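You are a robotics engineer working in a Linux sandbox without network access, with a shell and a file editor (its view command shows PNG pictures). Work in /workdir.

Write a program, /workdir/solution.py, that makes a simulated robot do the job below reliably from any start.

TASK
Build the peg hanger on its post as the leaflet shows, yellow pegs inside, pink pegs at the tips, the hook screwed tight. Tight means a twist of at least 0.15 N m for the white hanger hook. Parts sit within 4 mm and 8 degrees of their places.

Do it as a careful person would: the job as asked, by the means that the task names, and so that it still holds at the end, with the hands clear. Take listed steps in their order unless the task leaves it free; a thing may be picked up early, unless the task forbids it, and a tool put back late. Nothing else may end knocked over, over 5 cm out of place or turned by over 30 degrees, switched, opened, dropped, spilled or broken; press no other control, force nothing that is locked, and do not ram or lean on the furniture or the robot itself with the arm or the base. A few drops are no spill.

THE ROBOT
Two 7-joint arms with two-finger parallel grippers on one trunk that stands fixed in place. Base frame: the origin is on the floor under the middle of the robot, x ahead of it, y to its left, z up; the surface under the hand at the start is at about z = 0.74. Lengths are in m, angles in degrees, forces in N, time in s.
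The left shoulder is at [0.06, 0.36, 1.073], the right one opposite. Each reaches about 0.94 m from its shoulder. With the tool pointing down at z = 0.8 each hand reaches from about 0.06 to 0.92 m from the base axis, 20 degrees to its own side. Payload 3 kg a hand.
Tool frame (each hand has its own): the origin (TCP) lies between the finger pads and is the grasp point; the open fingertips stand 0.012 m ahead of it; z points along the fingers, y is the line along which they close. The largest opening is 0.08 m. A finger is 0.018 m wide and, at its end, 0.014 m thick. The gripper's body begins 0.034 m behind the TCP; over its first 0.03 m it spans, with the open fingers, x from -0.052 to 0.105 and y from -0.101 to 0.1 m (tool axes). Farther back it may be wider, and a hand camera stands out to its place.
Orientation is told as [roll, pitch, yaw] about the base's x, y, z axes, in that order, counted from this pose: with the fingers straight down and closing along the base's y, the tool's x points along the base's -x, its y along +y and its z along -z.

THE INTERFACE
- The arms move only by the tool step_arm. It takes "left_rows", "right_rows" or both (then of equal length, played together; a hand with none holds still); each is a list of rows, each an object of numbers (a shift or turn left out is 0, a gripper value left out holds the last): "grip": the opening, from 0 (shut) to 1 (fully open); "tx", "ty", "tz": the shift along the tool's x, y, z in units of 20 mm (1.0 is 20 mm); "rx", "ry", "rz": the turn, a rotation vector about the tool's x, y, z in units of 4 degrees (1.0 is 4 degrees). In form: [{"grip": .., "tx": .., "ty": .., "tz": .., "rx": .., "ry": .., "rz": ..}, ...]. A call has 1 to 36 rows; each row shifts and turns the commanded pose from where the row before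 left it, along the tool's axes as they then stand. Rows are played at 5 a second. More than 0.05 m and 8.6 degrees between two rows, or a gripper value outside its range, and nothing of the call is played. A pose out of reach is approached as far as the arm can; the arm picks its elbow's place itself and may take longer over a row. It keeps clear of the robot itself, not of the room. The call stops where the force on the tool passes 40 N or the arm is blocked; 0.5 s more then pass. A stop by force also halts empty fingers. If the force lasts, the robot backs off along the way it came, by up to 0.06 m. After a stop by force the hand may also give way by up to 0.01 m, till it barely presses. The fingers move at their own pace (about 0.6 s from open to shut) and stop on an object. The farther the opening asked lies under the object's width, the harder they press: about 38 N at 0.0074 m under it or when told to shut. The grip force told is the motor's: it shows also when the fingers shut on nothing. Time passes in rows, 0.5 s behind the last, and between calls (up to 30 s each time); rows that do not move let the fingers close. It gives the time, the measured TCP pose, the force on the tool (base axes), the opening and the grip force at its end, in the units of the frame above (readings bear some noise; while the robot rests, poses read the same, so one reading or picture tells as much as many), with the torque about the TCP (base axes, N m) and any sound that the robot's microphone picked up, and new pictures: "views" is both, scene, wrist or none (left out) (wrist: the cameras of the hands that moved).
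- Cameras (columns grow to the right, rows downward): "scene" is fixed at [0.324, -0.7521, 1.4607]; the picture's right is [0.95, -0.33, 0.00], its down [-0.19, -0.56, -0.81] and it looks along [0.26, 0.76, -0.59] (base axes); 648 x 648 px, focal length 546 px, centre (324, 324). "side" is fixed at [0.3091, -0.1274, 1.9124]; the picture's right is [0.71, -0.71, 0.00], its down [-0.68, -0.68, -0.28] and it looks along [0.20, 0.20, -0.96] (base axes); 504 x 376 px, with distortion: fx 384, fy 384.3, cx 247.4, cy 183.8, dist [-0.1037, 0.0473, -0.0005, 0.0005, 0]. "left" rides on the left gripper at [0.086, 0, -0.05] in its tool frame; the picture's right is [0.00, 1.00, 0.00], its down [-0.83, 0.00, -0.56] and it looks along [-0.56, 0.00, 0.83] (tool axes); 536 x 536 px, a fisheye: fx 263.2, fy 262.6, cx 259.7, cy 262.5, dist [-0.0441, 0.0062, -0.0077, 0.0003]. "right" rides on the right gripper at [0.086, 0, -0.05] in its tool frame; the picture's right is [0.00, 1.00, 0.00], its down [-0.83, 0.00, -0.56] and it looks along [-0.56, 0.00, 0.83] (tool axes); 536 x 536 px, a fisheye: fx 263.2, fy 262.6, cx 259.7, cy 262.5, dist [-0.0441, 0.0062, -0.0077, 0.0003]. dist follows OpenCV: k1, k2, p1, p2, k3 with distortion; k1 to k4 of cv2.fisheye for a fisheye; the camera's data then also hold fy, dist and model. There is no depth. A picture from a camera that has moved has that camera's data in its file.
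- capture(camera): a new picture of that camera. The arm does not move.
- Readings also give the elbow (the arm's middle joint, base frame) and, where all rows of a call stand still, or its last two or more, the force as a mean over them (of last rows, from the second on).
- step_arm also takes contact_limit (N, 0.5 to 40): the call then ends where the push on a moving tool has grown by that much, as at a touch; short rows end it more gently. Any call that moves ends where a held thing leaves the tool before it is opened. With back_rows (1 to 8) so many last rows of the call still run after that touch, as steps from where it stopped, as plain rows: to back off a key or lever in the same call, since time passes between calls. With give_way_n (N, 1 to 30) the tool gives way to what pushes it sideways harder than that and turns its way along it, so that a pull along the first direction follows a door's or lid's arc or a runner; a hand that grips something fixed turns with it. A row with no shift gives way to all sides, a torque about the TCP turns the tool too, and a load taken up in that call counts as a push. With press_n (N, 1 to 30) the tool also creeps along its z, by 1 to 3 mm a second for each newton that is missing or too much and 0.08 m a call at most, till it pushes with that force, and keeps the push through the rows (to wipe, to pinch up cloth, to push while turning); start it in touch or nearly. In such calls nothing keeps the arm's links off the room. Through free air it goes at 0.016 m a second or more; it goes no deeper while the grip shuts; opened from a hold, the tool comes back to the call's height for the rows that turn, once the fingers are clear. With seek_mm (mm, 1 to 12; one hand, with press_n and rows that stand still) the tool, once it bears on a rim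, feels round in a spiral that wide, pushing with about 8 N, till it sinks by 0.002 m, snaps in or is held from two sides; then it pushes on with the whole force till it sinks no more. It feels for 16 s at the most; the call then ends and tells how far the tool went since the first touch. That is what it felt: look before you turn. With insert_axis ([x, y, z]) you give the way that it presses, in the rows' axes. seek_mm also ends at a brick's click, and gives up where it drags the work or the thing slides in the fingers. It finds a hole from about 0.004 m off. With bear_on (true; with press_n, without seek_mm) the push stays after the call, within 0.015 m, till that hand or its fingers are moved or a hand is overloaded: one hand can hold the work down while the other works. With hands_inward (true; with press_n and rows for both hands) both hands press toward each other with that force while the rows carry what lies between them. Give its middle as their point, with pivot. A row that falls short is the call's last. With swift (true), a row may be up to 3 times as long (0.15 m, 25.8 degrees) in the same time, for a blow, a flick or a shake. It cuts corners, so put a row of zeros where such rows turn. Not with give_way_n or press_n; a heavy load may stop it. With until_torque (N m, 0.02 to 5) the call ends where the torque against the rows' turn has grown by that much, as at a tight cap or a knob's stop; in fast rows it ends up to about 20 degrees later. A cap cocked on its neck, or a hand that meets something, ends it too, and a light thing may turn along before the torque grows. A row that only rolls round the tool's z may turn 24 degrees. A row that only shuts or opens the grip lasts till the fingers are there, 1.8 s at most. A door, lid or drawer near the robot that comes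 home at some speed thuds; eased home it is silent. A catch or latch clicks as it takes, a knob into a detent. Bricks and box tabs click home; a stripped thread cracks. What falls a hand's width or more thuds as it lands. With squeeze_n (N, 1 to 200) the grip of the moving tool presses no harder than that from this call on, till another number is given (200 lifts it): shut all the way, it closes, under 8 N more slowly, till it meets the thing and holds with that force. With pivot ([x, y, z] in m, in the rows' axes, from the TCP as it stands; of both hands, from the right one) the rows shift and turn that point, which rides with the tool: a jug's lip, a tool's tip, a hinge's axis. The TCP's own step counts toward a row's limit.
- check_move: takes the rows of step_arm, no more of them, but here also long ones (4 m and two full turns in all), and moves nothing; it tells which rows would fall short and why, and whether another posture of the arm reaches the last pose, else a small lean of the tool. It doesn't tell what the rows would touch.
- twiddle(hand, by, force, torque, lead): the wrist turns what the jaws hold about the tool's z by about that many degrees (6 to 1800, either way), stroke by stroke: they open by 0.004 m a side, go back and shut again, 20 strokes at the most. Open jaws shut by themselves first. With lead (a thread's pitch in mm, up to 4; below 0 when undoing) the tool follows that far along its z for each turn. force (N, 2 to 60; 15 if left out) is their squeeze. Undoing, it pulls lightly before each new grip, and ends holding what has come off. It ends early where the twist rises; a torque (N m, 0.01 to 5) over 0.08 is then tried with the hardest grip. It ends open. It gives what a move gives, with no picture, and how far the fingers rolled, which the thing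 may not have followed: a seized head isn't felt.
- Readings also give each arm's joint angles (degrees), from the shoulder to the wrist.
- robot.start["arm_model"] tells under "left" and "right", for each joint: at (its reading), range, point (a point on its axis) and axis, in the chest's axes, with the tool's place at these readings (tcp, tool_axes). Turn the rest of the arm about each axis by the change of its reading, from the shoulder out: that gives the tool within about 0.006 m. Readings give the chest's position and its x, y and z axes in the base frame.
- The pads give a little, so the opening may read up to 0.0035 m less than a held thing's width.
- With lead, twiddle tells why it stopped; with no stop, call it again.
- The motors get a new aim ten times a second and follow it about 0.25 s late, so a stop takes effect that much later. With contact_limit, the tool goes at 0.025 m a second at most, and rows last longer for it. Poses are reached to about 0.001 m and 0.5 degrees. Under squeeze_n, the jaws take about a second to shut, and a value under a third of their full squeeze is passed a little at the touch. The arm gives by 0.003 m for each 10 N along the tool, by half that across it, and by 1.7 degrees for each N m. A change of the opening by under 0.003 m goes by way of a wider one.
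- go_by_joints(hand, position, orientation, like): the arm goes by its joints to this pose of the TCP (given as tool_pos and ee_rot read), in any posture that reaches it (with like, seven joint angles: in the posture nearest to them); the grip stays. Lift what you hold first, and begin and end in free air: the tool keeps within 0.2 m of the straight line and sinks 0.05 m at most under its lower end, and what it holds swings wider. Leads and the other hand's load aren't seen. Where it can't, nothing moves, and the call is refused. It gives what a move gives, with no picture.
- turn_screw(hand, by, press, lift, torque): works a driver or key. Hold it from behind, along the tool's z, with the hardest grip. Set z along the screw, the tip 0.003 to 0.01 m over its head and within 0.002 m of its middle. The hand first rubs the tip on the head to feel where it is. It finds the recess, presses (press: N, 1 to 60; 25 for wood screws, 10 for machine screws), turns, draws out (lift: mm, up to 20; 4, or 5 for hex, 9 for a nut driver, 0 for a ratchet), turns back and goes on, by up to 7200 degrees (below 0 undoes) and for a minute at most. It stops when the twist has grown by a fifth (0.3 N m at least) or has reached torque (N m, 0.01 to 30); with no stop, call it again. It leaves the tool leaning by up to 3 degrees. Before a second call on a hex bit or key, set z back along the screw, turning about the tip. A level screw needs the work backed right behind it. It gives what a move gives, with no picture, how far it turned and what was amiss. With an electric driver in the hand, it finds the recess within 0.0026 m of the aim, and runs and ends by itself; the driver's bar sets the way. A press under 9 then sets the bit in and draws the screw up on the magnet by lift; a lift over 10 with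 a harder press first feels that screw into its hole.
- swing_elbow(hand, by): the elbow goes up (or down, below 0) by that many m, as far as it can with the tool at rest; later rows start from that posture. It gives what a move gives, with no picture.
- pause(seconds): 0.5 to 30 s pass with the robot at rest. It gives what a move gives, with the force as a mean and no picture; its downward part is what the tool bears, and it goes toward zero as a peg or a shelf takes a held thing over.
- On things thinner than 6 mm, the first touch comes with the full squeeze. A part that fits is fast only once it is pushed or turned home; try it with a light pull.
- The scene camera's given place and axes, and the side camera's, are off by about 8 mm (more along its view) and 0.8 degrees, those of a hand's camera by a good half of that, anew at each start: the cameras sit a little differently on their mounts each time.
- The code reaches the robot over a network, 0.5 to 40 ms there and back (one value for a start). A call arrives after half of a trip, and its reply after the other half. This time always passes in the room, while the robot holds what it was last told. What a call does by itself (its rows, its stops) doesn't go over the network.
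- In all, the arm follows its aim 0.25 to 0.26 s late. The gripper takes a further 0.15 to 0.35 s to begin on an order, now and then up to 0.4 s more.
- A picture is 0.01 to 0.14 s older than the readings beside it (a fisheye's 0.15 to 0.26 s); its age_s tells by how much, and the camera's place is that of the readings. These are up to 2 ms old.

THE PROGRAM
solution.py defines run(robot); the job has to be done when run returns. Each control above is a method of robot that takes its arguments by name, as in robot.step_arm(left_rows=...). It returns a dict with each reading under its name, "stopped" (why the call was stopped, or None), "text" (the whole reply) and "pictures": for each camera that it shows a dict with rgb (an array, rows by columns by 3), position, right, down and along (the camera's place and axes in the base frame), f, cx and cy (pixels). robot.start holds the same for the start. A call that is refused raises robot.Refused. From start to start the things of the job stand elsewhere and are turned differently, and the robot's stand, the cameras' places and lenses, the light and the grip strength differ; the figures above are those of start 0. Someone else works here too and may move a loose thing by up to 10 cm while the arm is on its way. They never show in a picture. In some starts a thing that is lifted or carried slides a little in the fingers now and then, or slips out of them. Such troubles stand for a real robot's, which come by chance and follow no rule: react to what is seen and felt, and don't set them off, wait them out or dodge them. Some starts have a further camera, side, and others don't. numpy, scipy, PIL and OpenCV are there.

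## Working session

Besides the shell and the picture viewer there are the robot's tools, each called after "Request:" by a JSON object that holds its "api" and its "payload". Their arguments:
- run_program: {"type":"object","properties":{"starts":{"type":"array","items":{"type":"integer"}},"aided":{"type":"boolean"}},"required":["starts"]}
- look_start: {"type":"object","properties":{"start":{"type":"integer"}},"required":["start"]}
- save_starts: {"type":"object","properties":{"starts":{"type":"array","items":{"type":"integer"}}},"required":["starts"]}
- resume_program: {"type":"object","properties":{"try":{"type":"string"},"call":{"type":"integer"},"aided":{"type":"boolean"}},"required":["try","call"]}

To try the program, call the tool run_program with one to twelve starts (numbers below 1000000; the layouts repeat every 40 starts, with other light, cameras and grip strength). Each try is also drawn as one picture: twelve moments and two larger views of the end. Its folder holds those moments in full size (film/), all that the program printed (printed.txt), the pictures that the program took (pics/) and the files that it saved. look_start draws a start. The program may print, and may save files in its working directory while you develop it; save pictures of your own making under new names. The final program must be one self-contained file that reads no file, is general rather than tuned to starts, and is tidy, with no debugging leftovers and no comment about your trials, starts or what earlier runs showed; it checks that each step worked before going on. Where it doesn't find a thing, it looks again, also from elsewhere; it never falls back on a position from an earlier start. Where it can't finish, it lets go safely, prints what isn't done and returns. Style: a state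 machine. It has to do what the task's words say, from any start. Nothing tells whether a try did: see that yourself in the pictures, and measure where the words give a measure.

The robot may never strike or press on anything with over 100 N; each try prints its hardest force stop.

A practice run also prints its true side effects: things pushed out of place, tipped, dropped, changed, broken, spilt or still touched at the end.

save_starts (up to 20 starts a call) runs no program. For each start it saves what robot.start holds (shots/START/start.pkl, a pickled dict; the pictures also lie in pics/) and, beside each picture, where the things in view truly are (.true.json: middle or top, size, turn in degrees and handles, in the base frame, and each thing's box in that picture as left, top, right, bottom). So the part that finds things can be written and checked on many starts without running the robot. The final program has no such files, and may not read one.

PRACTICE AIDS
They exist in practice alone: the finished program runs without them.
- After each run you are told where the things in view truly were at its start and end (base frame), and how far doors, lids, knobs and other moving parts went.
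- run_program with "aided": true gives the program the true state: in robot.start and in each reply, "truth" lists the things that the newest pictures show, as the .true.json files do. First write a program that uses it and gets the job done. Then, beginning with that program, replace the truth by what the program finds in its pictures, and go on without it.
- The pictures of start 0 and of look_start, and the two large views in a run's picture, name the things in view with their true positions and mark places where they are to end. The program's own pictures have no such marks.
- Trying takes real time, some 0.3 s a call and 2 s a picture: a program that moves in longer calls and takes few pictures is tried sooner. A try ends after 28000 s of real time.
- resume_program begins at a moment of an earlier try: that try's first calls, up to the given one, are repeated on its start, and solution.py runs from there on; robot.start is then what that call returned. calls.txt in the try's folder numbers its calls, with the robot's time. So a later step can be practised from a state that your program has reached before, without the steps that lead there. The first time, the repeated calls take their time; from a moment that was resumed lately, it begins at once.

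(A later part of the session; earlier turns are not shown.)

```bash
cd /workdir && cat src/10_basics.py src/20_shapes.py
```

```text
"""Builds the peg hanger on its post: hub, six arms, hook, yellow pegs, pink pegs.

The hand cameras are calibrated on the post and find every part by fitting its outline.
A state machine (class Job) then takes one part at a time from where it lies to its seat.
Lengths are in metres and angles in degrees; shapes are drawn in millimetres.
"""
import collections
import contextlib
import functools
import itertools

import cv2
import numpy as np
from scipy.ndimage import gaussian_filter, gaussian_filter1d, label, maximum_filter1d
from scipy.optimize import least_squares
from scipy.spatial import ConvexHull
from scipy.spatial.transform import Rotation

MM = 0.001
TABLE = 0.74
EYE = np.eye(4)
DOWN = np.diag([-1.0, 1.0, -1.0, 1.0])


class Setback(Exception):
    """A step did not work; the job goes on from a fresh look."""


# ---------------------------------------------------------------- poses (4 x 4 matrices)

def shift(x=0.0, y=0.0, z=0.0):
    pose = np.eye(4)
    pose[:3, 3] = x, y, z
    return pose


def turn(x=0.0, y=0.0, z=0.0):
    """The turn by a rotation vector."""
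    pose = np.eye(4)
    pose[:3, :3] = cv2.Rodrigues(np.radians([x, y, z]))[0]
    return pose


def swing(start, end):
    """The least turn that takes one direction to another."""
    hinge = np.cross(start, end) + [1e-9, 0, 0]
    return turn(*unit(hinge) * np.degrees(np.arctan2(norm(hinge), np.dot(start, end))))


def framed(origin, axes):
    pose = shift(*origin)
    pose[:3, :3] = Rotation.from_matrix(np.transpose(axes)).as_matrix()
    return pose


def inverse(pose):
    back = np.eye(4)
    back[:3, :3] = pose[:3, :3].T
    back[:3, 3] = -pose[:3, 3] @ pose[:3, :3]
    return back


def carried(pose, points):
    return np.asarray(points) @ pose[:3, :3].T + pose[:3, 3]


def spot(pose):
    return pose[:3, 3]


def rotation_of(pose):
    return Rotation.from_matrix(pose[:3, :3]).as_rotvec(degrees=True)


def yaw_of(pose):
    return np.degrees(np.arctan2(pose[1, 0], pose[0, 0]))


def lean_of(pose):
    return np.degrees(np.arccos(np.clip(pose[2, 2], -1, 1)))


def plumbed(tool):
    """A tool pose turned about its origin, by the least angle, to point straight down."""
    return shift(*spot(tool)) @ swing(tool[:3, 2], [0, 0, -1]) @ shift(*-spot(tool)) @ tool


def raised(pose, height):
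    return shift(z=height) @ pose


def nudged(pose, by):
    """The pose after a shift (mm) and a turn in its own axes."""
    return pose @ shift(*np.multiply(by[:3], MM)) @ turn(*by[3:6])


def apart(one, other):
    """The distance and the angle between two poses."""
    step = inverse(one) @ other
    return norm(spot(step)), norm(rotation_of(step))


def norm(vectors):
    return np.linalg.norm(vectors, axis=-1)


def unit(vectors):
    return vectors / (norm(vectors)[..., None] + 1e-12)


def wrapped(angle, period=360.0):
    return (angle + period / 2) % period - period / 2


def first(item):
    return item[0]


# ---------------------------------------------------------------- shapes

class Shape:
    """A thing as convex solids, with the edges that a camera can see of it."""

    def __init__(self, name, colour, period=360, spacing=3.0):
        self.name, self.colour, self.period, self.spacing = name, colour, period, spacing
        self.edges = np.zeros((0, 7))
        self.cloud = np.zeros((0, 3))
        self.solids, self.corners = [], []

    def line(self, start, end, radius=0.0):
        """Samples of a straight edge or, with a radius, of the axis of a rod."""
        start, end = np.array(start, float), np.array(end, float)
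        length = norm(end - start)
        count = int(np.clip(length / self.spacing, 1, 20))
        margin = min(1.5, length / 4)
        along = margin + (np.arange(count) + 0.5) / count * (length - 2 * margin)
        way = unit(end - start)
        self.samples(start + along[:, None] * way, np.tile(way, (count, 1)), radius)

    def samples(self, points, ways, radius=0.0):
        rows = np.c_[points * MM, ways, np.full(len(points), radius * MM)]
        self.edges = np.r_[self.edges, rows]

    def rim(self, outline, z):
        for start, end in zip(outline, np.roll(outline, 1, 0)):
            self.line([*start, z], [*end, z])

    def solid(self, outline, bottom, top, at=EYE):
        """An upright prism over a counterclockwise outline."""
        sides = np.roll(outline, -1, 0) - outline
        flat = unit(np.c_[sides[:, 1], -sides[:, 0], np.zeros(len(sides))])
        normals = np.r_[flat, [[0, 0, 1], [0, 0, -1]]] @ at[:3, :3].T
        depths = np.r_[(flat[:, :2] * outline).sum(1), top, -bottom] * MM + normals @ spot(at)
        corners = carried(at, stacked(outline, [bottom, top]) * MM)
        self.corners.append(corners)
        self.solids.append((normals, depths, corners.mean(0), norm(corners - corners.mean(0)).max()))
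        ring = np.concatenate([np.linspace(start, start + side, int(norm(side) // 7) + 1, False)
                               for start, side in zip(outline, sides)])
        middle = outline.mean(0)
        scales = np.linspace(0, 1, int(norm(outline - middle).min() // 9) + 1, False)[1:]
        lid = [middle[None]] + [middle + (ring[::round(1.6 / scale)] - middle) * scale for scale in scales]
        levels = np.linspace(bottom, top, int((top - bottom) // 12) + 2)
        points = np.r_[stacked(ring, levels), stacked(np.concatenate(lid), [top])]
        self.cloud = np.r_[self.cloud, carried(at, points * MM)]

    def prism(self, outline, bottom, top):
        self.rim(outline, bottom)
        self.rim(outline, top)
        for corner in outline:
            self.line([*corner, bottom], [*corner, top])
        self.solid(outline, bottom, top)

    def cylinder(self, radius, bottom, top):
        circle = polygon(radius, int(12 + 1.2 * radius))
        ways = unit(np.c_[-circle[:, 1], circle[:, 0], np.zeros(len(circle))])
        for z in (bottom, top):
            self.samples(stacked(circle, [z]), ways)
        if top - bottom > 6:
            self.line([0, 0, bottom], [0, 0, top], radius)
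        self.solid(polygon(radius, 32 if radius > 20 else 12), bottom, top)

    def wire(self, path, radius):
        """A round wire along a path of (x, z) points."""
        for (x0, z0), (x1, z1) in zip(path, path[1:]):
            self.line([x0, 0, z0], [x1, 0, z1], radius)
            at = shift(x0 * MM, 0, z0 * MM) @ turn(y=np.degrees(np.arctan2(x1 - x0, z1 - z0)))
            self.solid(polygon(0.9 * radius, 6), 0, np.hypot(x1 - x0, z1 - z0), at)

    def outline(self, eye):
        """Edge points and their directions, as seen from an eye in the shape's frame."""
        points, ways, radii = self.edges[:, :3], self.edges[:, 3:6], self.edges[:, 6:]
        rods = radii[:, 0] > 0
        across = np.cross(ways[rods], eye - points[rods])
        sine = np.minimum(radii[rods] / norm(across)[:, None], 0.9)
        side = radii[rods] * np.sqrt(1 - sine ** 2) * unit(across)
        front = points[rods] + radii[rods] * sine * np.cross(unit(across), ways[rods])
        return (np.r_[points[~rods], front + side, front - side],
                np.r_[ways[~rods], ways[rods], ways[rods]])

    def hides(self, points, eye, skin=0.0):
        """Which points the solids, grown by a skin, hide from the eye."""
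        hidden = np.zeros(len(points), bool)
        rays = eye - points
        ways = unit(rays)
        for normals, depths, middle, size in self.solids:
            sight = eye - middle
            near = np.flatnonzero(sight @ sight - (ways @ sight) ** 2 < (size + 2 * MM) ** 2)
            if len(near):
                rate = rays[near] @ normals.T + 1e-15
                where = (depths + skin - points[near] @ normals.T) / rate
                enters, leaves = np.where(rate > 0, 0, where).max(1), np.where(rate > 0, where, 1).min(1)
                hidden[near] |= np.maximum(enters, 0) < np.minimum(leaves, 1)
        return hidden

    def rests(self):
        """The poses in which the shape lies low and steady on the plane z = 0."""
        planes = np.unique(ConvexHull(np.concatenate(self.corners)).equations.round(5), axis=0)
        centre = np.average([corners.mean(0) for corners in self.corners], 0,
                            [ConvexHull(corners).volume for corners in self.corners])
        heights = -(planes[:, :3] @ centre + planes[:, 3])
        steady = ((centre + planes[:, :3] * heights[:, None]) @ planes[:, :3].T + planes[:, 3]).max(1) < 1e-5
        return [shift(z=-plane[3]) @ swing(plane[:3], [0, 0, -1]) for plane in planes[steady & (heights < 0.02)]]

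    @property
    def middle(self):
        return (self.cloud.min(0) + self.cloud.max(0)) / 2

    @property
    def foot(self):
        """The point of the shape's axis that enters a seat first."""
        return np.array([0, 0, self.cloud[:, 2].min()])

    def boxes(self):
        """The solids' bounding boxes, as lowest and highest corners."""
        return np.array([[corners.min(0), corners.max(0)] for corners in self.corners])


def polygon(radius, count):
    angles = np.arange(count) * 2 * np.pi / count
    return radius * np.c_[np.cos(angles), np.sin(angles)]


def oblong(length, width, x=0.0, y=0.0):
    return np.array([[-1, -1], [1, -1], [1, 1], [-1, 1]]) * [length / 2, width / 2] + [x, y]


def stacked(outline, levels):
    return np.concatenate([np.c_[outline, np.full(len(outline), z)] for z in levels])


def post_shape():
    shape = Shape("post", "grey", 90)
    shape.prism(oblong(100, 100), 0, 5)
    shape.cylinder(14, 5, 73.6)
    shape.cylinder(46.8, 73.6, 77.6)
    shape.prism(polygon(9.25, 6), 77.6, 88)
    return shape


def spigot_shape():
    """The hexagon on top of the post."""
    shape = Shape("spigot", "grey", 60)
    shape.prism(polygon(9.25, 6), 77.6, 88)
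    return shape


def hub_shape():
    shape = Shape("hub", "white", 60)
    shape.cylinder(46, 0, 14)
    shape.cylinder(50, 14, 18)
    shape.cylinder(10, 18, 34)
    shape.cylinder(5.7, 34, 50)
    for angle in range(0, 360, 60):
        shape.prism(oblong(14, 6, 36) @ turn(z=angle)[:2, :2].T, 18, 34.6)
        shape.rim(oblong(11, 3, 36) @ turn(z=angle)[:2, :2].T, 36)
    return shape


def arm_shape():
    """The origin is under the socket; x runs to the tip."""
    shape = Shape("arm", "blue", spacing=2.0)
    shape.prism(oblong(21, 16, 0.1), 0, 20)
    shape.prism(oblong(111.4, 16, 66.3), 0, 9.8)
    shape.rim(oblong(14.5, 6.5), 20)
    for x in SLOTS.values():
        shape.rim(oblong(14.8, 9.7, x), 9.8)
    return shape


def hook_shape():
    shape = Shape("hook", "white")
    shape.cylinder(45, 0, 4.4)
    shape.cylinder(15, 4.4, 24.3)
    arc = np.radians(np.linspace(-15, 235, 21))
    shape.wire(np.c_[20.7 * np.cos(arc), RING + 20.7 * np.sin(arc)], 4.35)
    shape.wire([[0, 24.3], [0, 38]], 4.35)
    return shape


def peg_shape(colour):
    """The origin is under the head; the shank, with its window and its pivot, points down."""
    shape = Shape(colour + " peg", colour, 180, 1.5)
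    shape.prism(oblong(20.2, 14), 0.4, 9.6)
    shape.solid(oblong(12.6, 8.5), -47, 0.4)
    shape.solid(oblong(8.4, 8.5), -PEG_DEPTH, -47)
    shape.rim(oblong(8.4, 8.5), -PEG_DEPTH)
    flank = (6.9, 0), (6.9, -14.3), (6.33, -33.6), (6.55, -46.8), (4.2, -PEG_DEPTH)
    for (side, y), ((x0, z0), (x1, z1)) in itertools.product(oblong(2, 8.5), zip(flank, flank[1:])):
        shape.line([side * x0, y, z0], [side * x1, y, z1])
    for y in (-4.25, 4.25):
        shape.line([-3.8, y, -14.3], [3.8, y, -14.3])
        for x, z in polygon(1, 8):
            shape.samples(np.array([[2.55 * x, y, 2.55 * z - 33.6]]), np.array([[-z, 0, x]]))
    return shape


def rack_shape():
    shape = Shape("rack", None, 180, 6.0)
    shape.solid(oblong(184, 150), 0, RACK_TOP)
    return shape


@functools.cache
def rack_top_shape(filled):
    """The rack's top, with peg heads in the holes that are filled."""
    shape = Shape("rack's top", "yellow or pink", 180 if all(filled) else 360, 6.0)
    shape.rim(oblong(184, 150), RACK_TOP)
    for hole, full in zip(HOLES, filled):
        if full:
            shape.prism(oblong(14, 20.2, *spot(hole)[:2] / MM), RACK_TOP + 0.4, RACK_TOP + 9.6)
        else:
            shape.rim(oblong(9.7, 14.8, *spot(hole)[:2] / MM), RACK_TOP)
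    return shape


def leaflet_shape():
    """A leaning sheet on a flat foot; the origin is under the middle of its lower edge."""
    shape = Shape("leaflet", "white", spacing=12.0)
    corners = carried(SHEET, stacked(oblong(297, 420, 148.5), [0]) * MM) / MM
    for start, end in zip(corners, np.roll(corners, 1, 0)):
        shape.line(start, end)
    shape.solid(oblong(297, 420, 148.5), -2, 0, SHEET)
    shape.solid(oblong(195, 420, 102), 0, 3)
    return shape


SHEET = shift(z=7 * MM) @ turn(y=-60)
SLOTS = {"yellow": 60.1, "pink": 108.2}
RING = 69.7
PEG_DEPTH = 58.0
RACK_TOP = 63.0
HOLES = [shift(x * 46.1 * MM, y * 50 * MM, RACK_TOP * MM) @ turn(z=90)
         for x in (-1.5, -0.5, 0.5, 1.5) for y in (-1, 0, 1)]
POST, HUB, ARM, HOOK = post_shape(), hub_shape(), arm_shape(), hook_shape()
SPIGOT, RACK, LEAFLET = spigot_shape(), rack_shape(), leaflet_shape()
PEGS = {colour: peg_shape(colour) for colour in SLOTS}


class Part:
    """A thing where it is believed to be, and the seat that it is in, if any."""

    def __init__(self, shape, pose, seat=None):
        self.shape, self.pose, self.seat = shape, pose, seat

    @property
    def middle(self):
        return carried(self.pose, self.shape.middle)

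    def points(self):
        return carried(self.pose, self.shape.cloud)

    def hides(self, points, eye, skin):
        back = inverse(self.pose)
        return self.shape.hides(carried(back, points), carried(back, eye), skin)
```

```bash
cd /workdir && cat src/30_vision.py
```

```text
# ---------------------------------------------------------------- pictures

MOUNT = shift(0.086, 0, -0.05) @ turn(y=-34.25) @ turn(z=90)


def gripper_shape(width):
    """The fingers and the body of a gripper, in the tool's frame."""
    shape = Shape("gripper", None)
    shape.solid(oblong(46, 206), -60, -34)
    for side in (-1, 1):
        for inner, outer, back, front in ((0, 14, -6, 12), (2, 20, -14, -6), (6, 26, -34, -14)):
            middle = side * (width / MM + inner + outer) / 2
            shape.solid(oblong(19 if front > 0 else 22, outer - inner, 0, middle), back, front)
    return shape


def ramp(value, middle, half):
    return np.clip((value - middle) / half, -1, 1)


class View:
    """A picture of a hand camera, with the hand as it then stood."""

    def __init__(self, picture, hand):
        self.lens = {key: picture[key] for key in ("f", "fy", "cx", "cy", "dist")}
        self.image = picture["rgb"].astype(np.float32)
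        self.hand, self.tool = hand, hand.pose
        self.gripper = Part(gripper_shape(hand.width), hand.pose)
        logs = np.log(cv2.GaussianBlur(self.image, (0, 0), 0.7) + 6)
        self.tone = np.dstack([logs[..., 1], logs[..., 0] - logs[..., 1], logs[..., 2] - logs[..., 1]])
        self.wood = self.table_tone()

    @property
    def camera(self):
        return self.tool @ self.hand.mount

    def project(self, points, camera=None):
        local = carried(inverse(self.camera if camera is None else camera), points)
        off_axis = norm(local[..., :2]) + 1e-12
        angle = np.minimum(np.arctan2(off_axis, local[..., 2]), 1.4)
        bent = angle * np.polyval([*self.lens["dist"][::-1], 1], angle ** 2)
        return (local[..., :2] * (bent / off_axis)[..., None] * [self.lens["f"], self.lens["fy"]]
                + [self.lens["cx"], self.lens["cy"]])

    def shows(self, points, camera=None):
        """Which points lie in the picture and are not behind the gripper."""
        camera = self.camera if camera is None else camera
        inside = norm(self.project(points, camera) - [self.lens["cx"], self.lens["cy"]]) < 0.95 * self.lens["f"]
        inside[inside] = ~self.gripper.hides(points[inside], spot(camera), 1.2 * MM)
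        return inside

    def table_tone(self):
        """Brightness, redness and blueness of the wood that the picture shows."""
        points = np.mgrid[0.34:0.9:0.015, -0.45:0.5:0.015, TABLE:TABLE:1j].reshape(3, -1).T
        points = points[self.shows(points)]
        points = points[np.argsort(norm(points - spot(self.camera)))[:1200]]
        tones = sample(self.tone, self.project(points)[None])[0]
        if self.hand.wood is None:
            return np.median(tones, 0)
        alike = tones[norm(tones[:, 1:] - self.hand.wood[1:]) < 0.12]
        return np.median(alike, 0) if len(alike) > 60 else self.hand.wood

    def likeness(self, colour, pixels):
        """From -1 to 1: how much these pixels have the colour."""
        light, red, blue = np.moveaxis(sample(self.tone, pixels) - self.wood, -1, 0)
        tests = {
            "blue": [ramp(blue - red, 0.72, 0.2), ramp(-red, 0.2, 0.1)],
            "grey": [ramp(blue - red - 0.25 * light, 0.32, 0.1), ramp(red - blue, -0.95, 0.15)],
            "white": [ramp(light + 0.7 * (blue - red), 0.3, 0.2), ramp(red - blue, -0.55, 0.1),
                      ramp(-red, 0.03, 0.05), ramp(blue, -0.05, 0.08)],
            "yellow": [ramp(-blue - 0.7 * red, 0.3, 0.15), ramp(red, -0.4, 0.1)],
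            "pink": [ramp(blue + red, 0.45, 0.15), ramp(red, 0.1, 0.1), ramp(blue, 0.15, 0.1)],
        }
        return np.max([np.min(tests[name], 0) for name in colour.split(" or ")], 0)

    def edges_near(self, pixels, normals, radius, colour):
        """For each pixel, the offset along its normal to the best edge and that edge's strength.

        An edge of a brightly coloured thing must have that colour on one side.
        """
        steps = np.arange(-radius - 2, radius + 2.01, 0.5)
        lines = pixels[:, None] + steps[:, None] * normals[:, None]
        along = normals[:, None, ::-1] * [1, -1]
        profile = sum(sample(self.image, lines + k * along, cv2.INTER_CUBIC) for k in (-1, 0, 1)) / 3
        slope = 2 * norm(gaussian_filter1d(profile, 1.2, axis=1, order=1))
        inner, reach = slope[:, 1:-1], steps[1:-1] / radius
        peaks = (inner > slope[:, 2:]) & (inner >= slope[:, :-2]) & (abs(reach) <= 1)
        if colour in ("blue", "yellow", "pink"):
            peaks &= maximum_filter1d(self.likeness(colour, lines), 9, axis=1)[:, 1:-1] > -0.5
        merit = peaks * np.sqrt(inner) * np.exp(-reach ** 2)
        best, rows = merit.argmax(1) + 1, np.arange(len(pixels))
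        before, top, after = (slope[rows, best + k] for k in (-1, 0, 1))
        offsets = steps[best] + 0.25 * (before - after) / np.minimum(before - 2 * top + after, -1e-6)
        return offsets, top * peaks.any(1)


def sample(image, pixels, how=cv2.INTER_LINEAR):
    return cv2.remap(image, np.ascontiguousarray(pixels, np.float32), None, how)


# ---------------------------------------------------------------- fitting outlines

COARSE = (8, 5, 3, 2, 1.5, 1.5)
FINE = (4, 2.5, 1.5, 1.5)


def align(shape, views, locate, spreads, radii, others=(), start=0.0):
    """Fits a shape's edges to the views.

    locate(values, view) gives the camera's and the shape's pose; spreads tells how far
    each value may stray from zero. Returns the values and the share of edges that match.
    """
    spreads = np.array(spreads, float)
    free = np.flatnonzero(spreads)
    values, prior = np.zeros(len(spreads)) + start, np.diag(spreads[free] ** -2)
    for radius in radii:
        terms = [edge_terms(shape, view, locate, values, free, radius, others) for view in views]
        slopes, offsets, weights = (np.concatenate(column) for column in zip(*terms))
        if np.count_nonzero(weights) < 8:
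            return values, 0.0
        step = np.zeros(len(free))
        for _ in range(8):
            misses = offsets - slopes @ step
            trust = weights / (1 + (misses / max(radius / 4, 0.35)) ** 2)
            step = np.linalg.solve(slopes.T @ (slopes * trust[:, None]) + prior,
                                   slopes.T @ (trust * offsets) - prior @ values[free])
        values[free] += step
    return values, np.sum((weights > 0) & (abs(misses) < 0.7)) / (len(weights) + 4)


def edge_terms(shape, view, locate, values, free, radius, others):
    camera, pose = locate(values, view)
    eye = carried(inverse(pose), spot(camera))
    points, ways = shape.outline(eye)
    seen = ~shape.hides(points, eye, -0.15 * MM) & view.shows(carried(pose, points), camera)
    for other in others:
        seen[seen] = ~other.hides(carried(pose, points[seen]), spot(camera), 0.0)
    if not seen.any():
        return np.zeros((0, len(free))), np.zeros(0), np.zeros(0)
    points, ways = points[seen], ways[seen]
    pixels = view.project(carried(pose, points), camera)
    normals = unit(view.project(carried(pose, points + 1e-4 * ways), camera) - pixels)[:, ::-1] * [-1, 1]
    offsets, strengths = view.edges_near(pixels, normals, radius, shape.colour)
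    slopes = []
    for probe in 0.01 * np.eye(len(values))[free]:
        camera, pose = locate(values + probe, view)
        slopes.append(((view.project(carried(pose, points), camera) - pixels) * normals).sum(1) / 0.01)
    return np.transpose(slopes), offsets, (strengths > 4) * np.minimum(strengths / 20, 1)


def fit(shape, pose, views, spreads, radii=COARSE, others=(), axes=None, rounds=0):
    """The pose at which the shape matches the views best, and how well it does.

    The spreads (mm and degrees) count along the given axes, else along the shape's own.
    In each further round the fit starts anew from poses around the best one so far.
    """
    axes = pose if axes is None else axes
    relative, spreads = inverse(axes) @ pose, np.array(spreads, float)

    def attempt(start):
        values, match = align(shape, views, lambda values, view: (view.camera, nudged(axes, values) @ relative),
                              spreads, radii, others, start)
        return match - 0.012 * np.sum((values / (spreads + 1e-9)) ** 2), match, values

    best, steps = attempt(0.0), np.diag(1.3 * spreads)[spreads >= 1.5]
    for _ in range(rounds):
        rival = max((attempt(best[2] + step) for step in np.r_[steps, -steps, np.zeros((1, 6))]), key=first)
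        if rival[0] < best[0] + 0.02:
            break
        best = rival
    return nudged(axes, best[2]) @ relative, best[1]


def calibrate(hand, post, views):
    """Sets how the hand's camera sits; returns the post's pose and how well all views agree.

    A post that stands square to the robot, as far as the views can tell, is taken to be square.
    """
    sightings = []
    for view in views:
        chart = Chart(view, POST.colour, spot(post)[:2] - 0.2, spot(post)[:2] + 0.2, TABLE, ())
        pose, match = fit(POST, chart.best_shift(POST, post, 0.03)[1], [view], (5, 5, 6, 0, 0, 2))
        if match > LIKELY:
            sightings.append((view, carried(inverse(view.camera) @ pose, POST.middle)))
    if len(sightings) < 3:
        return post, 0.0
    skew = wrapped(yaw_of(post), 90)
    square = abs(skew) < 3.5
    post = post @ turn(z=-skew * square)
    spreads = np.array([5, 5, 5, 0.5, 0.5, 0.5, 10, 10, 1e-3, 1e-3, 1e-3, 1e-3 if square else 1])

    def locate(values, view):
        return view.tool @ nudged(MOUNT, values[:6]), nudged(post, values[6:])

    def misses(values):
        places = [(carried(camera, point), carried(pose, POST.middle))
                  for view, point in sightings for camera, pose in [locate(values, view)]]
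        return np.r_[np.diff(places, axis=1).ravel() / MM, values / spreads]

    rough = least_squares(misses, np.zeros(12), loss="soft_l1").x
    fine, match = align(POST, views, lambda values, view: locate(rough + values, view), spreads, COARSE[1:])
    hand.mount = nudged(MOUNT, (rough + fine)[:6])
    log("calib", hand.side, len(sightings), rough.round(2), (rough + fine).round(2), round(match, 2))  #DEV
    return nudged(post, (rough + fine)[6:]), match


# ---------------------------------------------------------------- searching

ON_TABLE = (5, 5, 0, 0, 0, 6)


class Chart:
    """How much of a colour a view shows over a patch of a level plane."""

    def __init__(self, view, colour, low, high, level, others, cell=2 * MM):
        self.low, self.level, self.cell, self.eye = np.array(low), level, cell, spot(view.camera)
        counts = np.ceil((np.array(high) - low) / cell / 3).astype(int) * 3
        self.points = np.dstack([*np.indices(counts) * cell + self.low[:, None, None], np.full(counts, level)])
        coarse = self.points[1::3, 1::3].reshape(-1, 3)
        seen = view.shows(coarse)
        for other in others:
            seen[seen] = ~other.hides(coarse[seen], self.eye, MM)
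        self.seen = np.kron(seen.reshape(counts // 3), np.ones((3, 3), bool))
        self.values = np.float32(self.seen * (view.likeness(colour, view.project(self.points)) + 1) / 2)

    def shadow(self, shape, pose):
        """The corners of each solid as the eye sees them on the plane, in cells."""
        polygons = []
        for corners in shape.corners:
            rays = carried(pose, corners) - self.eye
            ground = self.eye[:2] + rays[:, :2] * (self.level - self.eye[2]) / np.minimum(rays[:, 2:], -0.02)
            polygons.append((ground - self.low) / self.cell)
        return polygons

    def best_shift(self, shape, pose, radius):
        """Shifts the pose to where the shape's silhouette covers the colour best."""
        polygons, slack, band = self.shadow(shape, pose), int(radius / self.cell), 4
        corner = np.floor(np.concatenate(polygons).min(0)).astype(int) - band - 1
        size = np.ceil(np.concatenate(polygons).max(0)).astype(int) + band + 2 - corner
        if size.max() > 300:
            return 0.0, pose
        inside = painted([polygon - corner for polygon in polygons], size)
        around = cv2.dilate(inside, np.ones((2 * band + 1,) * 2)) - inside
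        crop = np.float32([[1, 0, slack - corner[1]], [0, 1, slack - corner[0]]])
        window = cv2.warpAffine(self.values, crop, tuple(int(n) for n in size[::-1] + 2 * slack))
        scores = cv2.matchTemplate(window, inside / inside.sum() - around / around.sum(), cv2.TM_CCORR)
        cells = np.subtract(np.unravel_index(scores.argmax(), scores.shape), slack)
        nearer = (self.eye[2] - carried(pose, shape.middle)[2]) / (self.eye[2] - self.level)
        return scores.max(), shift(*cells * self.cell * nearer) @ pose

    def erase(self, shape, pose):
        self.values *= 1 - cv2.dilate(painted(self.shadow(shape, pose), self.values.shape), np.ones((5, 5)))


def painted(polygons, size):
    image = np.zeros(size, np.uint8)
    for points in polygons:
        cv2.fillConvexPoly(image, cv2.convexHull(np.int32(points[:, ::-1] * 16)), 1, shift=4)
    return np.float32(image)


def search(view, shape, low, high, others=(), rests=(EYE,), level=TABLE, most=1):
    """Finds things of this shape in an area; returns their merits and poses, the best first."""
    chart = Chart(view, shape.colour, np.subtract(low, 0.08), np.add(high, 0.08), level, others)
    extent = np.ptp(shape.cloud, axis=0)
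    scale = np.sqrt(np.prod(np.sort(extent)[1:])) / 3.5 / chart.cell
    allowed = np.float32(((chart.points[..., :2] > low) & (chart.points[..., :2] < high)).all(-1))
    found = []
    for _ in range(most + 3):
        blobs = cv2.GaussianBlur(chart.values, (0, 0), scale) - cv2.GaussianBlur(chart.values, (0, 0), 2 * scale)
        row, column = np.unravel_index((blobs * allowed).argmax(), blobs.shape)
        if (blobs * allowed).max() < 0.03 or sum(merit > SURE for merit, _ in found) >= most:
            break
        merit, pose = best_pose(view, chart, shape, chart.points[row, column], rests, others)
        cv2.circle(allowed, (int(column), int(row)), int(2 * scale), 0, -1)
        if merit > LIKELY:
            chart.erase(shape, pose)
            found.append((merit, pose))
    return sorted(found, key=lambda item: -item[0])[:most]


def best_pose(view, chart, shape, seed, rests, others):
    """Tries the shape in every rest and heading near a seed point."""
    step = 6 if np.ptp(shape.cloud[:, 0]) > 0.12 else 15
    radius = max(0.05, np.ptp(shape.cloud[:, 1]) - 0.02)
    seed = seed + (chart.eye - seed) * shape.middle[2] / (chart.eye[2] - seed[2])
    guesses = []
    for rest in rests:
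        centred = shift(*-carried(rest, shape.middle)[:2]) @ rest
        for yaw in range(0, shape.period if lean_of(rest) < 1 else 360, step):
            guesses.append(chart.best_shift(shape, shift(*seed[:2], chart.level) @ turn(z=yaw) @ centred, radius))
    guesses.sort(key=lambda guess: -guess[0])
    tried, best = [], (0.0, None)
    for score, guess in guesses:
        if len(tried) == 2 + 2 * len(rests) or score < max(0.2, 0.7 * guesses[0][0]):
            break
        if all(apart(guess, other)[1] > 14 for other in tried):
            tried.append(guess)
            best = max(best, appraise(shape, guess, [view], [chart], ON_TABLE, others), key=first)
    return best


def appraise(shape, guess, views, charts, spreads, others):
    """Fits a guess; returns its merit, by edges and by colour, and the pose."""
    middle = carried(guess, shape.middle)
    near = [other for other in others if norm(other.middle - middle) < 0.3]
    pose, match = fit(shape, guess, views, spreads, COARSE[1:], near, shift(*middle))
    return match * (0.5 + 0.5 * np.median([chart.best_shift(shape, pose, 0)[0] for chart in charts])), pose


SURE, LIKELY = 0.5, 0.25


class Hull:
    """The cells of the space over a place that several views show in a colour that nothing known explains."""

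    CELL, COUNTS = 4 * MM, (110, 110, 36)

    def __init__(self, views, colour, place, things):
        self.low = np.array([*place[:2] - np.multiply(self.COUNTS[:2], self.CELL / 2), TABLE + self.CELL / 2])
        points = (np.indices(self.COUNTS, np.float32).reshape(3, -1).T * self.CELL + self.low)
        votes = np.array([self.votes(view, colour, points, things) for view in views])
        likely = np.flatnonzero((votes > 0).sum(0) >= 1)
        for view, cast in zip(views, votes):
            seen = view.shows(points[likely])
            for thing in things:
                seen[seen] = ~thing.hides(points[likely[seen]], spot(view.camera), MM)
            cast[likely[~seen]] = 0
        self.score = gaussian_filter(votes.sum(0).reshape(self.COUNTS), 0.7, mode="nearest")
        self.solid = (((votes > 0).sum(0) >= 2) & (votes.min(0) > -0.5)).reshape(self.COUNTS)

    @staticmethod
    def votes(view, colour, points, things):
        likeness = view.likeness(colour, np.dstack(np.indices(view.image.shape[:2])[::-1]))
        known = [view.project(carried(thing.pose, corners))[:, ::-1]
                 for thing in things if thing.shape.colour == colour for corners in thing.shape.corners]
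        likeness[cv2.dilate(painted(known, likeness.shape), np.ones((7, 7))) > 0] = 0
        return sample(np.float32(likeness), view.project(points).reshape(Hull.COUNTS[0], -1, 2)).ravel()

    def lumps(self, most):
        """The cells of the largest lumps."""
        labels = label(gaussian_filter(np.float32(self.solid), 1.5) > 0.04)[0] * self.solid
        sizes = np.bincount(labels.ravel())[1:]
        return [np.argwhere(labels == index + 1) * self.CELL + self.low
                for index in np.argsort(-sizes)[:most] if sizes[index] > 12]

    def guesses(self, shape, lump, count):
        """Different poses in which the shape lies well within the colour around a lump."""
        cloud = shape.cloud[::len(shape.cloud) // 50 + 1] - shape.cloud.mean(0)
        turns = Rotation.random(5000, random_state=0).as_matrix()
        turned = np.einsum("rij,pj->rpi", turns, cloud)
        best, places = np.full(len(turns), -np.inf), np.zeros((len(turns), 3))
        for step in itertools.product((-6, 0, 6), (-6, 0, 6), (-16, -8, 0)):
            middles = np.tile(lump.mean(0) + np.multiply(step, MM), (len(turns), 1))
            middles[:, 2] = np.maximum(middles[:, 2], TABLE - 2 * MM - turned[..., 2].min(1))
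            cells = np.rint((turned + middles[:, None] - self.low) / self.CELL).astype(int)
            scores = self.score[tuple(np.clip(cells, 0, np.subtract(self.COUNTS, 1)).T)].mean(0)
            places[scores > best], best = middles[scores > best], np.maximum(best, scores)
        poses = []
        for index in np.argsort(-best)[:300]:
            pose = framed(places[index], turns[index].T) @ shift(*-shape.cloud.mean(0))
            alike = [pose @ turn(z=yaw) for yaw in range(0, 360, shape.period)]
            if len(poses) < count and all(apart(twin, other)[1] > 28 for twin in alike for other in poses):
                poses.append(pose)
        return poses


def laid_down(shape, pose, levels):
    """The poses near this one in which the shape rests on a plane at one of the levels."""
    middle, poses = carried(pose, shape.middle), []
    for rest, level in itertools.product(shape.rests, levels):
        righting = swing(pose[:3, :3] @ rest[2, :3], [0, 0, 1])
        height = level + carried(rest, shape.middle)[2]
        if lean_of(righting) < 35 and abs(height - middle[2]) < 0.015:
            poses.append(shift(*middle[:2], height) @ righting @ shift(*-middle) @ pose)
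    return poses


def search_around(views, shape, place, things, levels):
    """Finds things of this shape near a place, however they lie; returns merits and poses.

    A pose that rests on one of the levels is preferred to one that leans on something.
    """
    low, high = place[:2] - 0.2, place[:2] + 0.2
    charts = [Chart(view, shape.colour, low - 0.15, high + 0.15, TABLE, things) for view in views]
    resting = [pose for view in views for _, pose in search(view, shape, low, high, things, shape.rests)]
    hull, leaning = Hull(views, shape.colour, place, things), []
    for lump in hull.lumps(2):
        guesses = hull.guesses(shape, lump, 40)
        guesses.sort(key=lambda pose: -sum(chart.best_shift(shape, pose, 0)[0] for chart in charts))
        fits = sorted((appraise(shape, pose, views, charts, (5, 5, 5, 10, 10, 10), things) for pose in guesses[:12]), key=first)
        resting += [pose for _, near in fits[-3:] for pose in laid_down(shape, near, levels)]
        leaning += [(0.85 * merit, pose) for merit, pose in fits[-1:]]
    found = leaning + [appraise(shape, pose, views, charts, ON_TABLE, things) for pose in resting]
    log("  around", shape.name, len(leaning), [(round(float(m), 2), say(P)) for m, P in found])  #DEV
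    return found
```

```bash
cd /workdir && cat src/40_hand.py
```

```text
# ---------------------------------------------------------------- the hands

ROW_KEYS = ("tx", "ty", "tz", "rx", "ry", "rz")
FULL_OPENING = 0.08
REACH = (0.26, 0.708)
ROLL_LIMIT = 152


class Dropped(Setback):
    """The held part has left the fingers."""


class Rig:
    """The robot and its newest readings."""

    def __init__(self, robot):
        self.robot, self.readings = robot, robot.start

    def call(self, control, **arguments):
        try:
            self.readings = getattr(self.robot, control)(**arguments)
        except self.robot.Refused as refusal:
            raise Setback(f"{control} was refused: {refusal}") from None
        return self.readings["stopped"]


class Linkage:
    """An arm's joints. Like the robot, it follows a path with the least joint motion."""

    def __init__(self, model, chest):
        self.zero, self.ranges = np.array(model["at"]), np.array(model["range"])
        self.points, self.axes = carried(chest, model["point"]), unit(np.array(model["axis"]) @ chest[:3, :3].T)
        self.tool = chest @ framed(model["tcp"], model["tool_axes"])

    def frames(self, joints):
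        """The tool's pose, the joints' places and the Jacobian."""
        moved, points, axes = EYE, [], []
        for point, axis, angle in zip(self.points, self.axes, joints - self.zero):
            points.append(carried(moved, point))
            axes.append(moved[:3, :3] @ axis)
            moved = moved @ shift(*point) @ turn(*axis * angle) @ shift(*-point)
        tool = moved @ self.tool
        return tool, np.array(points), np.c_[np.cross(axes, spot(tool) - points), axes].T

    def follow(self, joints, pose):
        for share in (0.5, 1, 1):
            tool, _, jacobian = self.frames(joints)
            miss = np.r_[spot(pose) - spot(tool), np.radians(rotation_of(pose @ inverse(tool)))]
            step = jacobian.T @ np.linalg.solve(jacobian @ jacobian.T + 1e-4 * np.eye(6), miss)
            joints = joints + share * np.degrees(step)
        return joints

    def swings(self, joints, way):
        """The postures that the elbow passes as it swings one way with the tool at rest."""
        tool, postures, last = self.frames(joints)[0], [], way * np.array([1, 0, -1, 0, 1, 0, 0])
        for _ in range(10):
            idle = np.linalg.svd(self.frames(joints)[2])[2][-1]
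            last = idle * np.sign(idle @ last)
            joints = self.follow(joints + 15 * last, tool)
            postures.append(joints)
        return postures

    def unease(self, joints, poses, wall):
        """Over 1 where, along the poses, the elbow leans far, nears the wall or a joint nears its end."""
        worst = 0.0
        for pose in poses:
            joints = self.follow(joints, pose)
            shoulder, elbow, wrist = self.frames(joints)[1][[0, 3, 4]]
            side = unit(np.cross(wrist - shoulder, [0, 0, 1]))
            lean = abs(side @ (elbow - shoulder)) / (norm(np.cross(elbow - shoulder, unit(wrist - shoulder))) + 0.03)
            spare = np.delete(np.minimum(joints - self.ranges[:, 0], self.ranges[:, 1] - joints), 3).min()
            worst = max(worst, lean / 0.45, abs(joints[[0, 2]]).max() / 95, (20 - spare) / 12,
                        (elbow[1] - wall + 0.16) / 0.045)
        return worst


class Hand:
    """One arm with its gripper and camera. The aim is the pose last asked of it."""

    def __init__(self, rig, side):
        self.rig, self.side = rig, side
        self.sign = 1 if side == "left" else -1
        start = rig.readings
        self.linkage = Linkage(start["arm_model"][side], framed(start["chest position"], start["chest axes"]))
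        self.shoulder = self.linkage.points[0]
        self.mount, self.wood, self.aim = MOUNT, None, self.pose
        self.load, self.hold, self.tare, self.active = None, None, np.zeros(3), True

    def reading(self, name):
        return np.array(self.rig.readings[f"{self.side}_{name}"])

    @property
    def pose(self):
        pose = shift(*self.reading("tool_pos"))
        pose[:3, :3] = Rotation.from_euler("xyz", self.reading("ee_rot"), degrees=True).as_matrix()
        return pose @ DOWN

    @property
    def width(self):
        return float(self.reading("gripper_width"))

    @property
    def force(self):
        """The force on the tool; a steady mean if the hand has just rested."""
        return self.reading("mean force" if f"{self.side}_mean force" in self.rig.readings else "wrist_force")

    def wrist(self, tool):
        """Where the wrist is for a tool pose, and the last joint's turn from mid-range."""
        axis = tool[:3, 2]
        knuckle = spot(tool) - 0.2104 * axis
        ray = knuckle - self.shoulder
        outward = unit(ray - (ray @ axis) * axis)
        roll = np.degrees(np.arctan2(-outward @ tool[:3, 1], -outward @ tool[:3, 0]))
        return knuckle - 0.088 * outward, wrapped(roll + 45 * self.sign)

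    def strain(self, tool):
        """Zero for an easy pose, growing toward the arm's limits, infinite beyond them."""
        wrist, roll = self.wrist(tool)
        stretch = norm(wrist - self.shoulder)
        if not REACH[0] < stretch < REACH[1] or abs(roll) > ROLL_LIMIT or lean_of(tool @ DOWN) > 78:
            return np.inf
        return max(0.0, stretch - REACH[1] + 0.04) / 0.02 + max(0.0, abs(roll) - ROLL_LIMIT + 20) / 20

    def within_reach(self, tool):
        wrist, roll = self.wrist(tool)
        return REACH[0] - 0.01 < norm(wrist - self.shoulder) < REACH[1] + 0.006 and abs(roll) < ROLL_LIMIT + 8

    def attitude(self, tool):
        """A pose as position, lean and a heading that is counted within the wrist's range."""
        hinge = np.cross([0, 0, -1], tool[:3, 2])
        lean = unit(hinge) * lean_of(tool @ DOWN)
        heading = yaw_of(turn(*-lean) @ tool @ DOWN)
        ray = spot(tool) - self.shoulder
        expected = np.degrees(np.arctan2(ray[1], ray[0])) + self.wrist(tool)[1] - 45 * self.sign
        return np.r_[spot(tool), lean, expected + wrapped(heading - expected)]

    def line(self, start, end, stride=0.04, twist=7.5):
        """The poses along the straight way from one pose to another."""
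        states = self.attitude(start), self.attitude(end)
        change = states[1] - states[0]
        count = int(max(norm(change[:3]) / stride, np.hypot(norm(change[3:6]), change[6]) / twist) + 0.999)
        return [shift(*state[:3]) @ turn(*state[3:6]) @ turn(z=state[6]) @ DOWN
                for state in np.linspace(*states, max(count, 1) + 1)[1:]]

    def play(self, poses, opening=None, **options):
        """Goes through the poses; returns why it was stopped, if it was."""
        for done in range(0, len(poses), 36):
            rows = []
            for pose in poses[done:done + 36]:
                step = inverse(self.aim) @ pose
                rows.append(dict(zip(ROW_KEYS, np.r_[spot(step) / 0.02, rotation_of(step) / 4].round(5).tolist())))
                self.aim = pose
            if opening is not None:
                rows[0]["grip"] = float(opening / FULL_OPENING)
            stopped = self.rig.call("step_arm", **{self.side + "_rows": rows}, **options)
            distance, angle = apart(self.aim, self.pose)
            if not stopped and (distance > 4 * MM or angle > 1.5): log("  SHORT", round(distance / MM, 1), round(angle, 1), [l[:150] for l in self.rig.readings["text"].split("\n") if not l.startswith(("left_", "right_", "chest", "time"))])  #DEV
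            if stopped or distance > 4 * MM or angle > 1.5:
                self.aim = self.pose
            self.check_load()
            if stopped:
                return stopped
        return None

    def check_load(self):
        if self.load is not None and self.width < 3 * MM:
            raise Dropped(f"the {self.load.shape.name} slipped out")

    def fly(self, poses, opening=None):
        """Goes through poses in free air."""
        stopped = self.play(poses, opening)
        if stopped or apart(self.pose, poses[-1])[0] > 0.012:
            raise Setback(f"the {self.side} hand did not arrive ({stopped})")

    def go(self, goal, opening=None, stride=0.04):
        self.fly(self.line(self.aim, goal, stride), opening)

    def travel(self, space, goal, opening=None):
        """Goes to a goal by a free way, and stops to set the elbow where it would drift too far."""
        width = opening or self.width
        corners = [self.aim, *space.route(self, goal, width)]
        poses = [pose for start, end in zip(corners, corners[1:]) for pose in self.line(start, end)]

        def unease(joints, count):
            return self.linkage.unease(joints, [self.aim, *poses, raised(goal, -0.04)][:count + 2], space.walls[1])

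        def roomy(pose):
            return space.travel_gap(self, pose, width) > 0.02

        while poses:
            joints, count = self.reading("joint angles"), len(poses)
            if unease(joints, count) > 1:
                count = next((n for n in range(6 if roomy(self.aim) else 1, count) if roomy(poses[n - 1])), count)
                if roomy(self.aim) and unease(joints, count + 2) > 1:
                    self.swing_elbow(lambda posture: unease(posture, count + 4))
            self.fly(poses[:count], opening)
            del poses[:count]

    def swing_elbow(self, unease):
        joints = self.reading("joint angles")
        swings = [self.linkage.swings(joints, way) for way in (1, -1)]
        options = [swing[:count] for swing in swings for count in range(1, len(swing) + 1)]
        best = min([[joints]] + options, key=lambda postures: unease(postures[-1]) + 0.02 * len(postures))
        log("swing", self.side, len(best), round(unease(joints), 2), round(unease(best[-1]), 2))  #DEV
        for posture in best[::-3][::-1]:
            self.rig.call("go_by_joints", hand=self.side, like=posture.tolist(),
                          position=self.reading("tool_pos").tolist(), orientation=self.reading("ee_rot").tolist())
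        self.aim = self.pose

    def feel(self, goal, stride, limit):
        """Goes to a goal unless it touches something on the way; returns whether it did."""
        for _ in range(2):
            if not self.play(self.line(self.aim, goal, stride), contact_limit=limit):
                return False
            if norm(self.push()) > 0.8:
                break
        return True

    def push(self):
        """The steady force on the tool, beyond what it bore in free air."""
        self.rest()
        return self.force - self.tare

    def corrected(self, target, point):
        """The aim that brings a point of the tool most of the way to where it is at the target."""
        miss = carried(target, point) - carried(self.pose, point)
        skew = rotation_of(target @ inverse(self.pose))
        pivot = shift(*carried(self.aim, point))
        return shift(*miss * [0.8, 0.8, 1]) @ pivot @ turn(*0.7 * skew) @ inverse(pivot) @ self.aim

    def settle(self, target, point=(0, 0, 0), tolerance=0.35 * MM):
        for _ in range(4):
            miss = carried(target, point) - carried(self.pose, point)
            if norm(miss * [1, 1, 0.3]) < tolerance and apart(target, self.pose)[1] < 0.6:
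                break
            self.play(self.line(self.aim, self.corrected(target, point)))

    def slide(self, target, point, heights, limit):
        """Goes to each of these heights (mm) over a target, which gives way to a push from the side.

        Returns whether something stopped it.
        """
        for height in heights:
            miss, push = carried(self.pose, point) - carried(target, point), (self.force - self.tare) * [1, 1, 0]
            if norm(push) > 2:
                target = shift(*unit(push) * (unit(push) @ miss + 0.15 * MM * norm(push))) @ target
            stride = MM if abs(miss[2] / MM - height) < 8.5 else 3 * MM
            touched = self.feel(self.corrected(raised(target, height * MM), point), stride, limit)
            log("    slide", round(height, 1), ((carried(self.pose, point) - carried(target, point)) / MM).round(1), (self.force - self.tare).round(1), touched)  #DEV
            if touched or abs(self.force[2] - self.tare[2]) > limit + 1:
                return True
        return False

    def draw_out(self, height):
        """Lifts the load, unless something comes up with it; returns whether it came free."""
        start, heights = self.pose, np.linspace(0, height / MM, int(height / 0.012) + 2)[1:]
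        return not any(self.slide(start, (0, 0, 0), [height], 4) or self.push()[2] < -1.3 for height in heights)

    def roll(self, angle, stride, **options):
        """Turns about the tool's axis, clockwise as seen from behind; returns whether it was stopped."""
        angles = np.linspace(0, angle, int(abs(angle) / stride + 0.999) + 1)[1:]
        return self.play([self.aim @ turn(z=angle) for angle in angles], **options) is not None

    def seek(self):
        """Feels round for the way in, then pushes home."""
        down = (self.aim[:3, :3].T @ [0, 0, -1]).tolist()
        self.rig.call("step_arm", **{self.side + "_rows": [{}] * 3}, press_n=3, seek_mm=3, insert_axis=down)
        self.aim = self.pose
        self.check_load()

    def rub(self, step):
        """Moves along the table while the fingertips press down."""
        down = (self.aim[:3, :3].T @ [0, 0, -1]).tolist()
        way = self.line(self.aim, shift(*step) @ self.aim, 4 * MM)
        self.play([self.aim] * 3 + way, press_n=4, insert_axis=down)
        self.aim = self.pose

    def grip(self, opening):
        self.rig.call("step_arm", **{self.side + "_rows": [{"grip": float(opening / FULL_OPENING)}]})

    def rest(self):
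        self.rig.call("pause", seconds=0.5)
        self.check_load()

    def look(self):
        self.rest()
        if self.load is not None:
            self.load.pose = self.pose @ self.hold
        self.tare = self.force
        view = View(self.rig.robot.capture(camera=self.side)["pictures"][self.side], self)
        if self.wood is None:
            self.wood = view.wood
        return view
```

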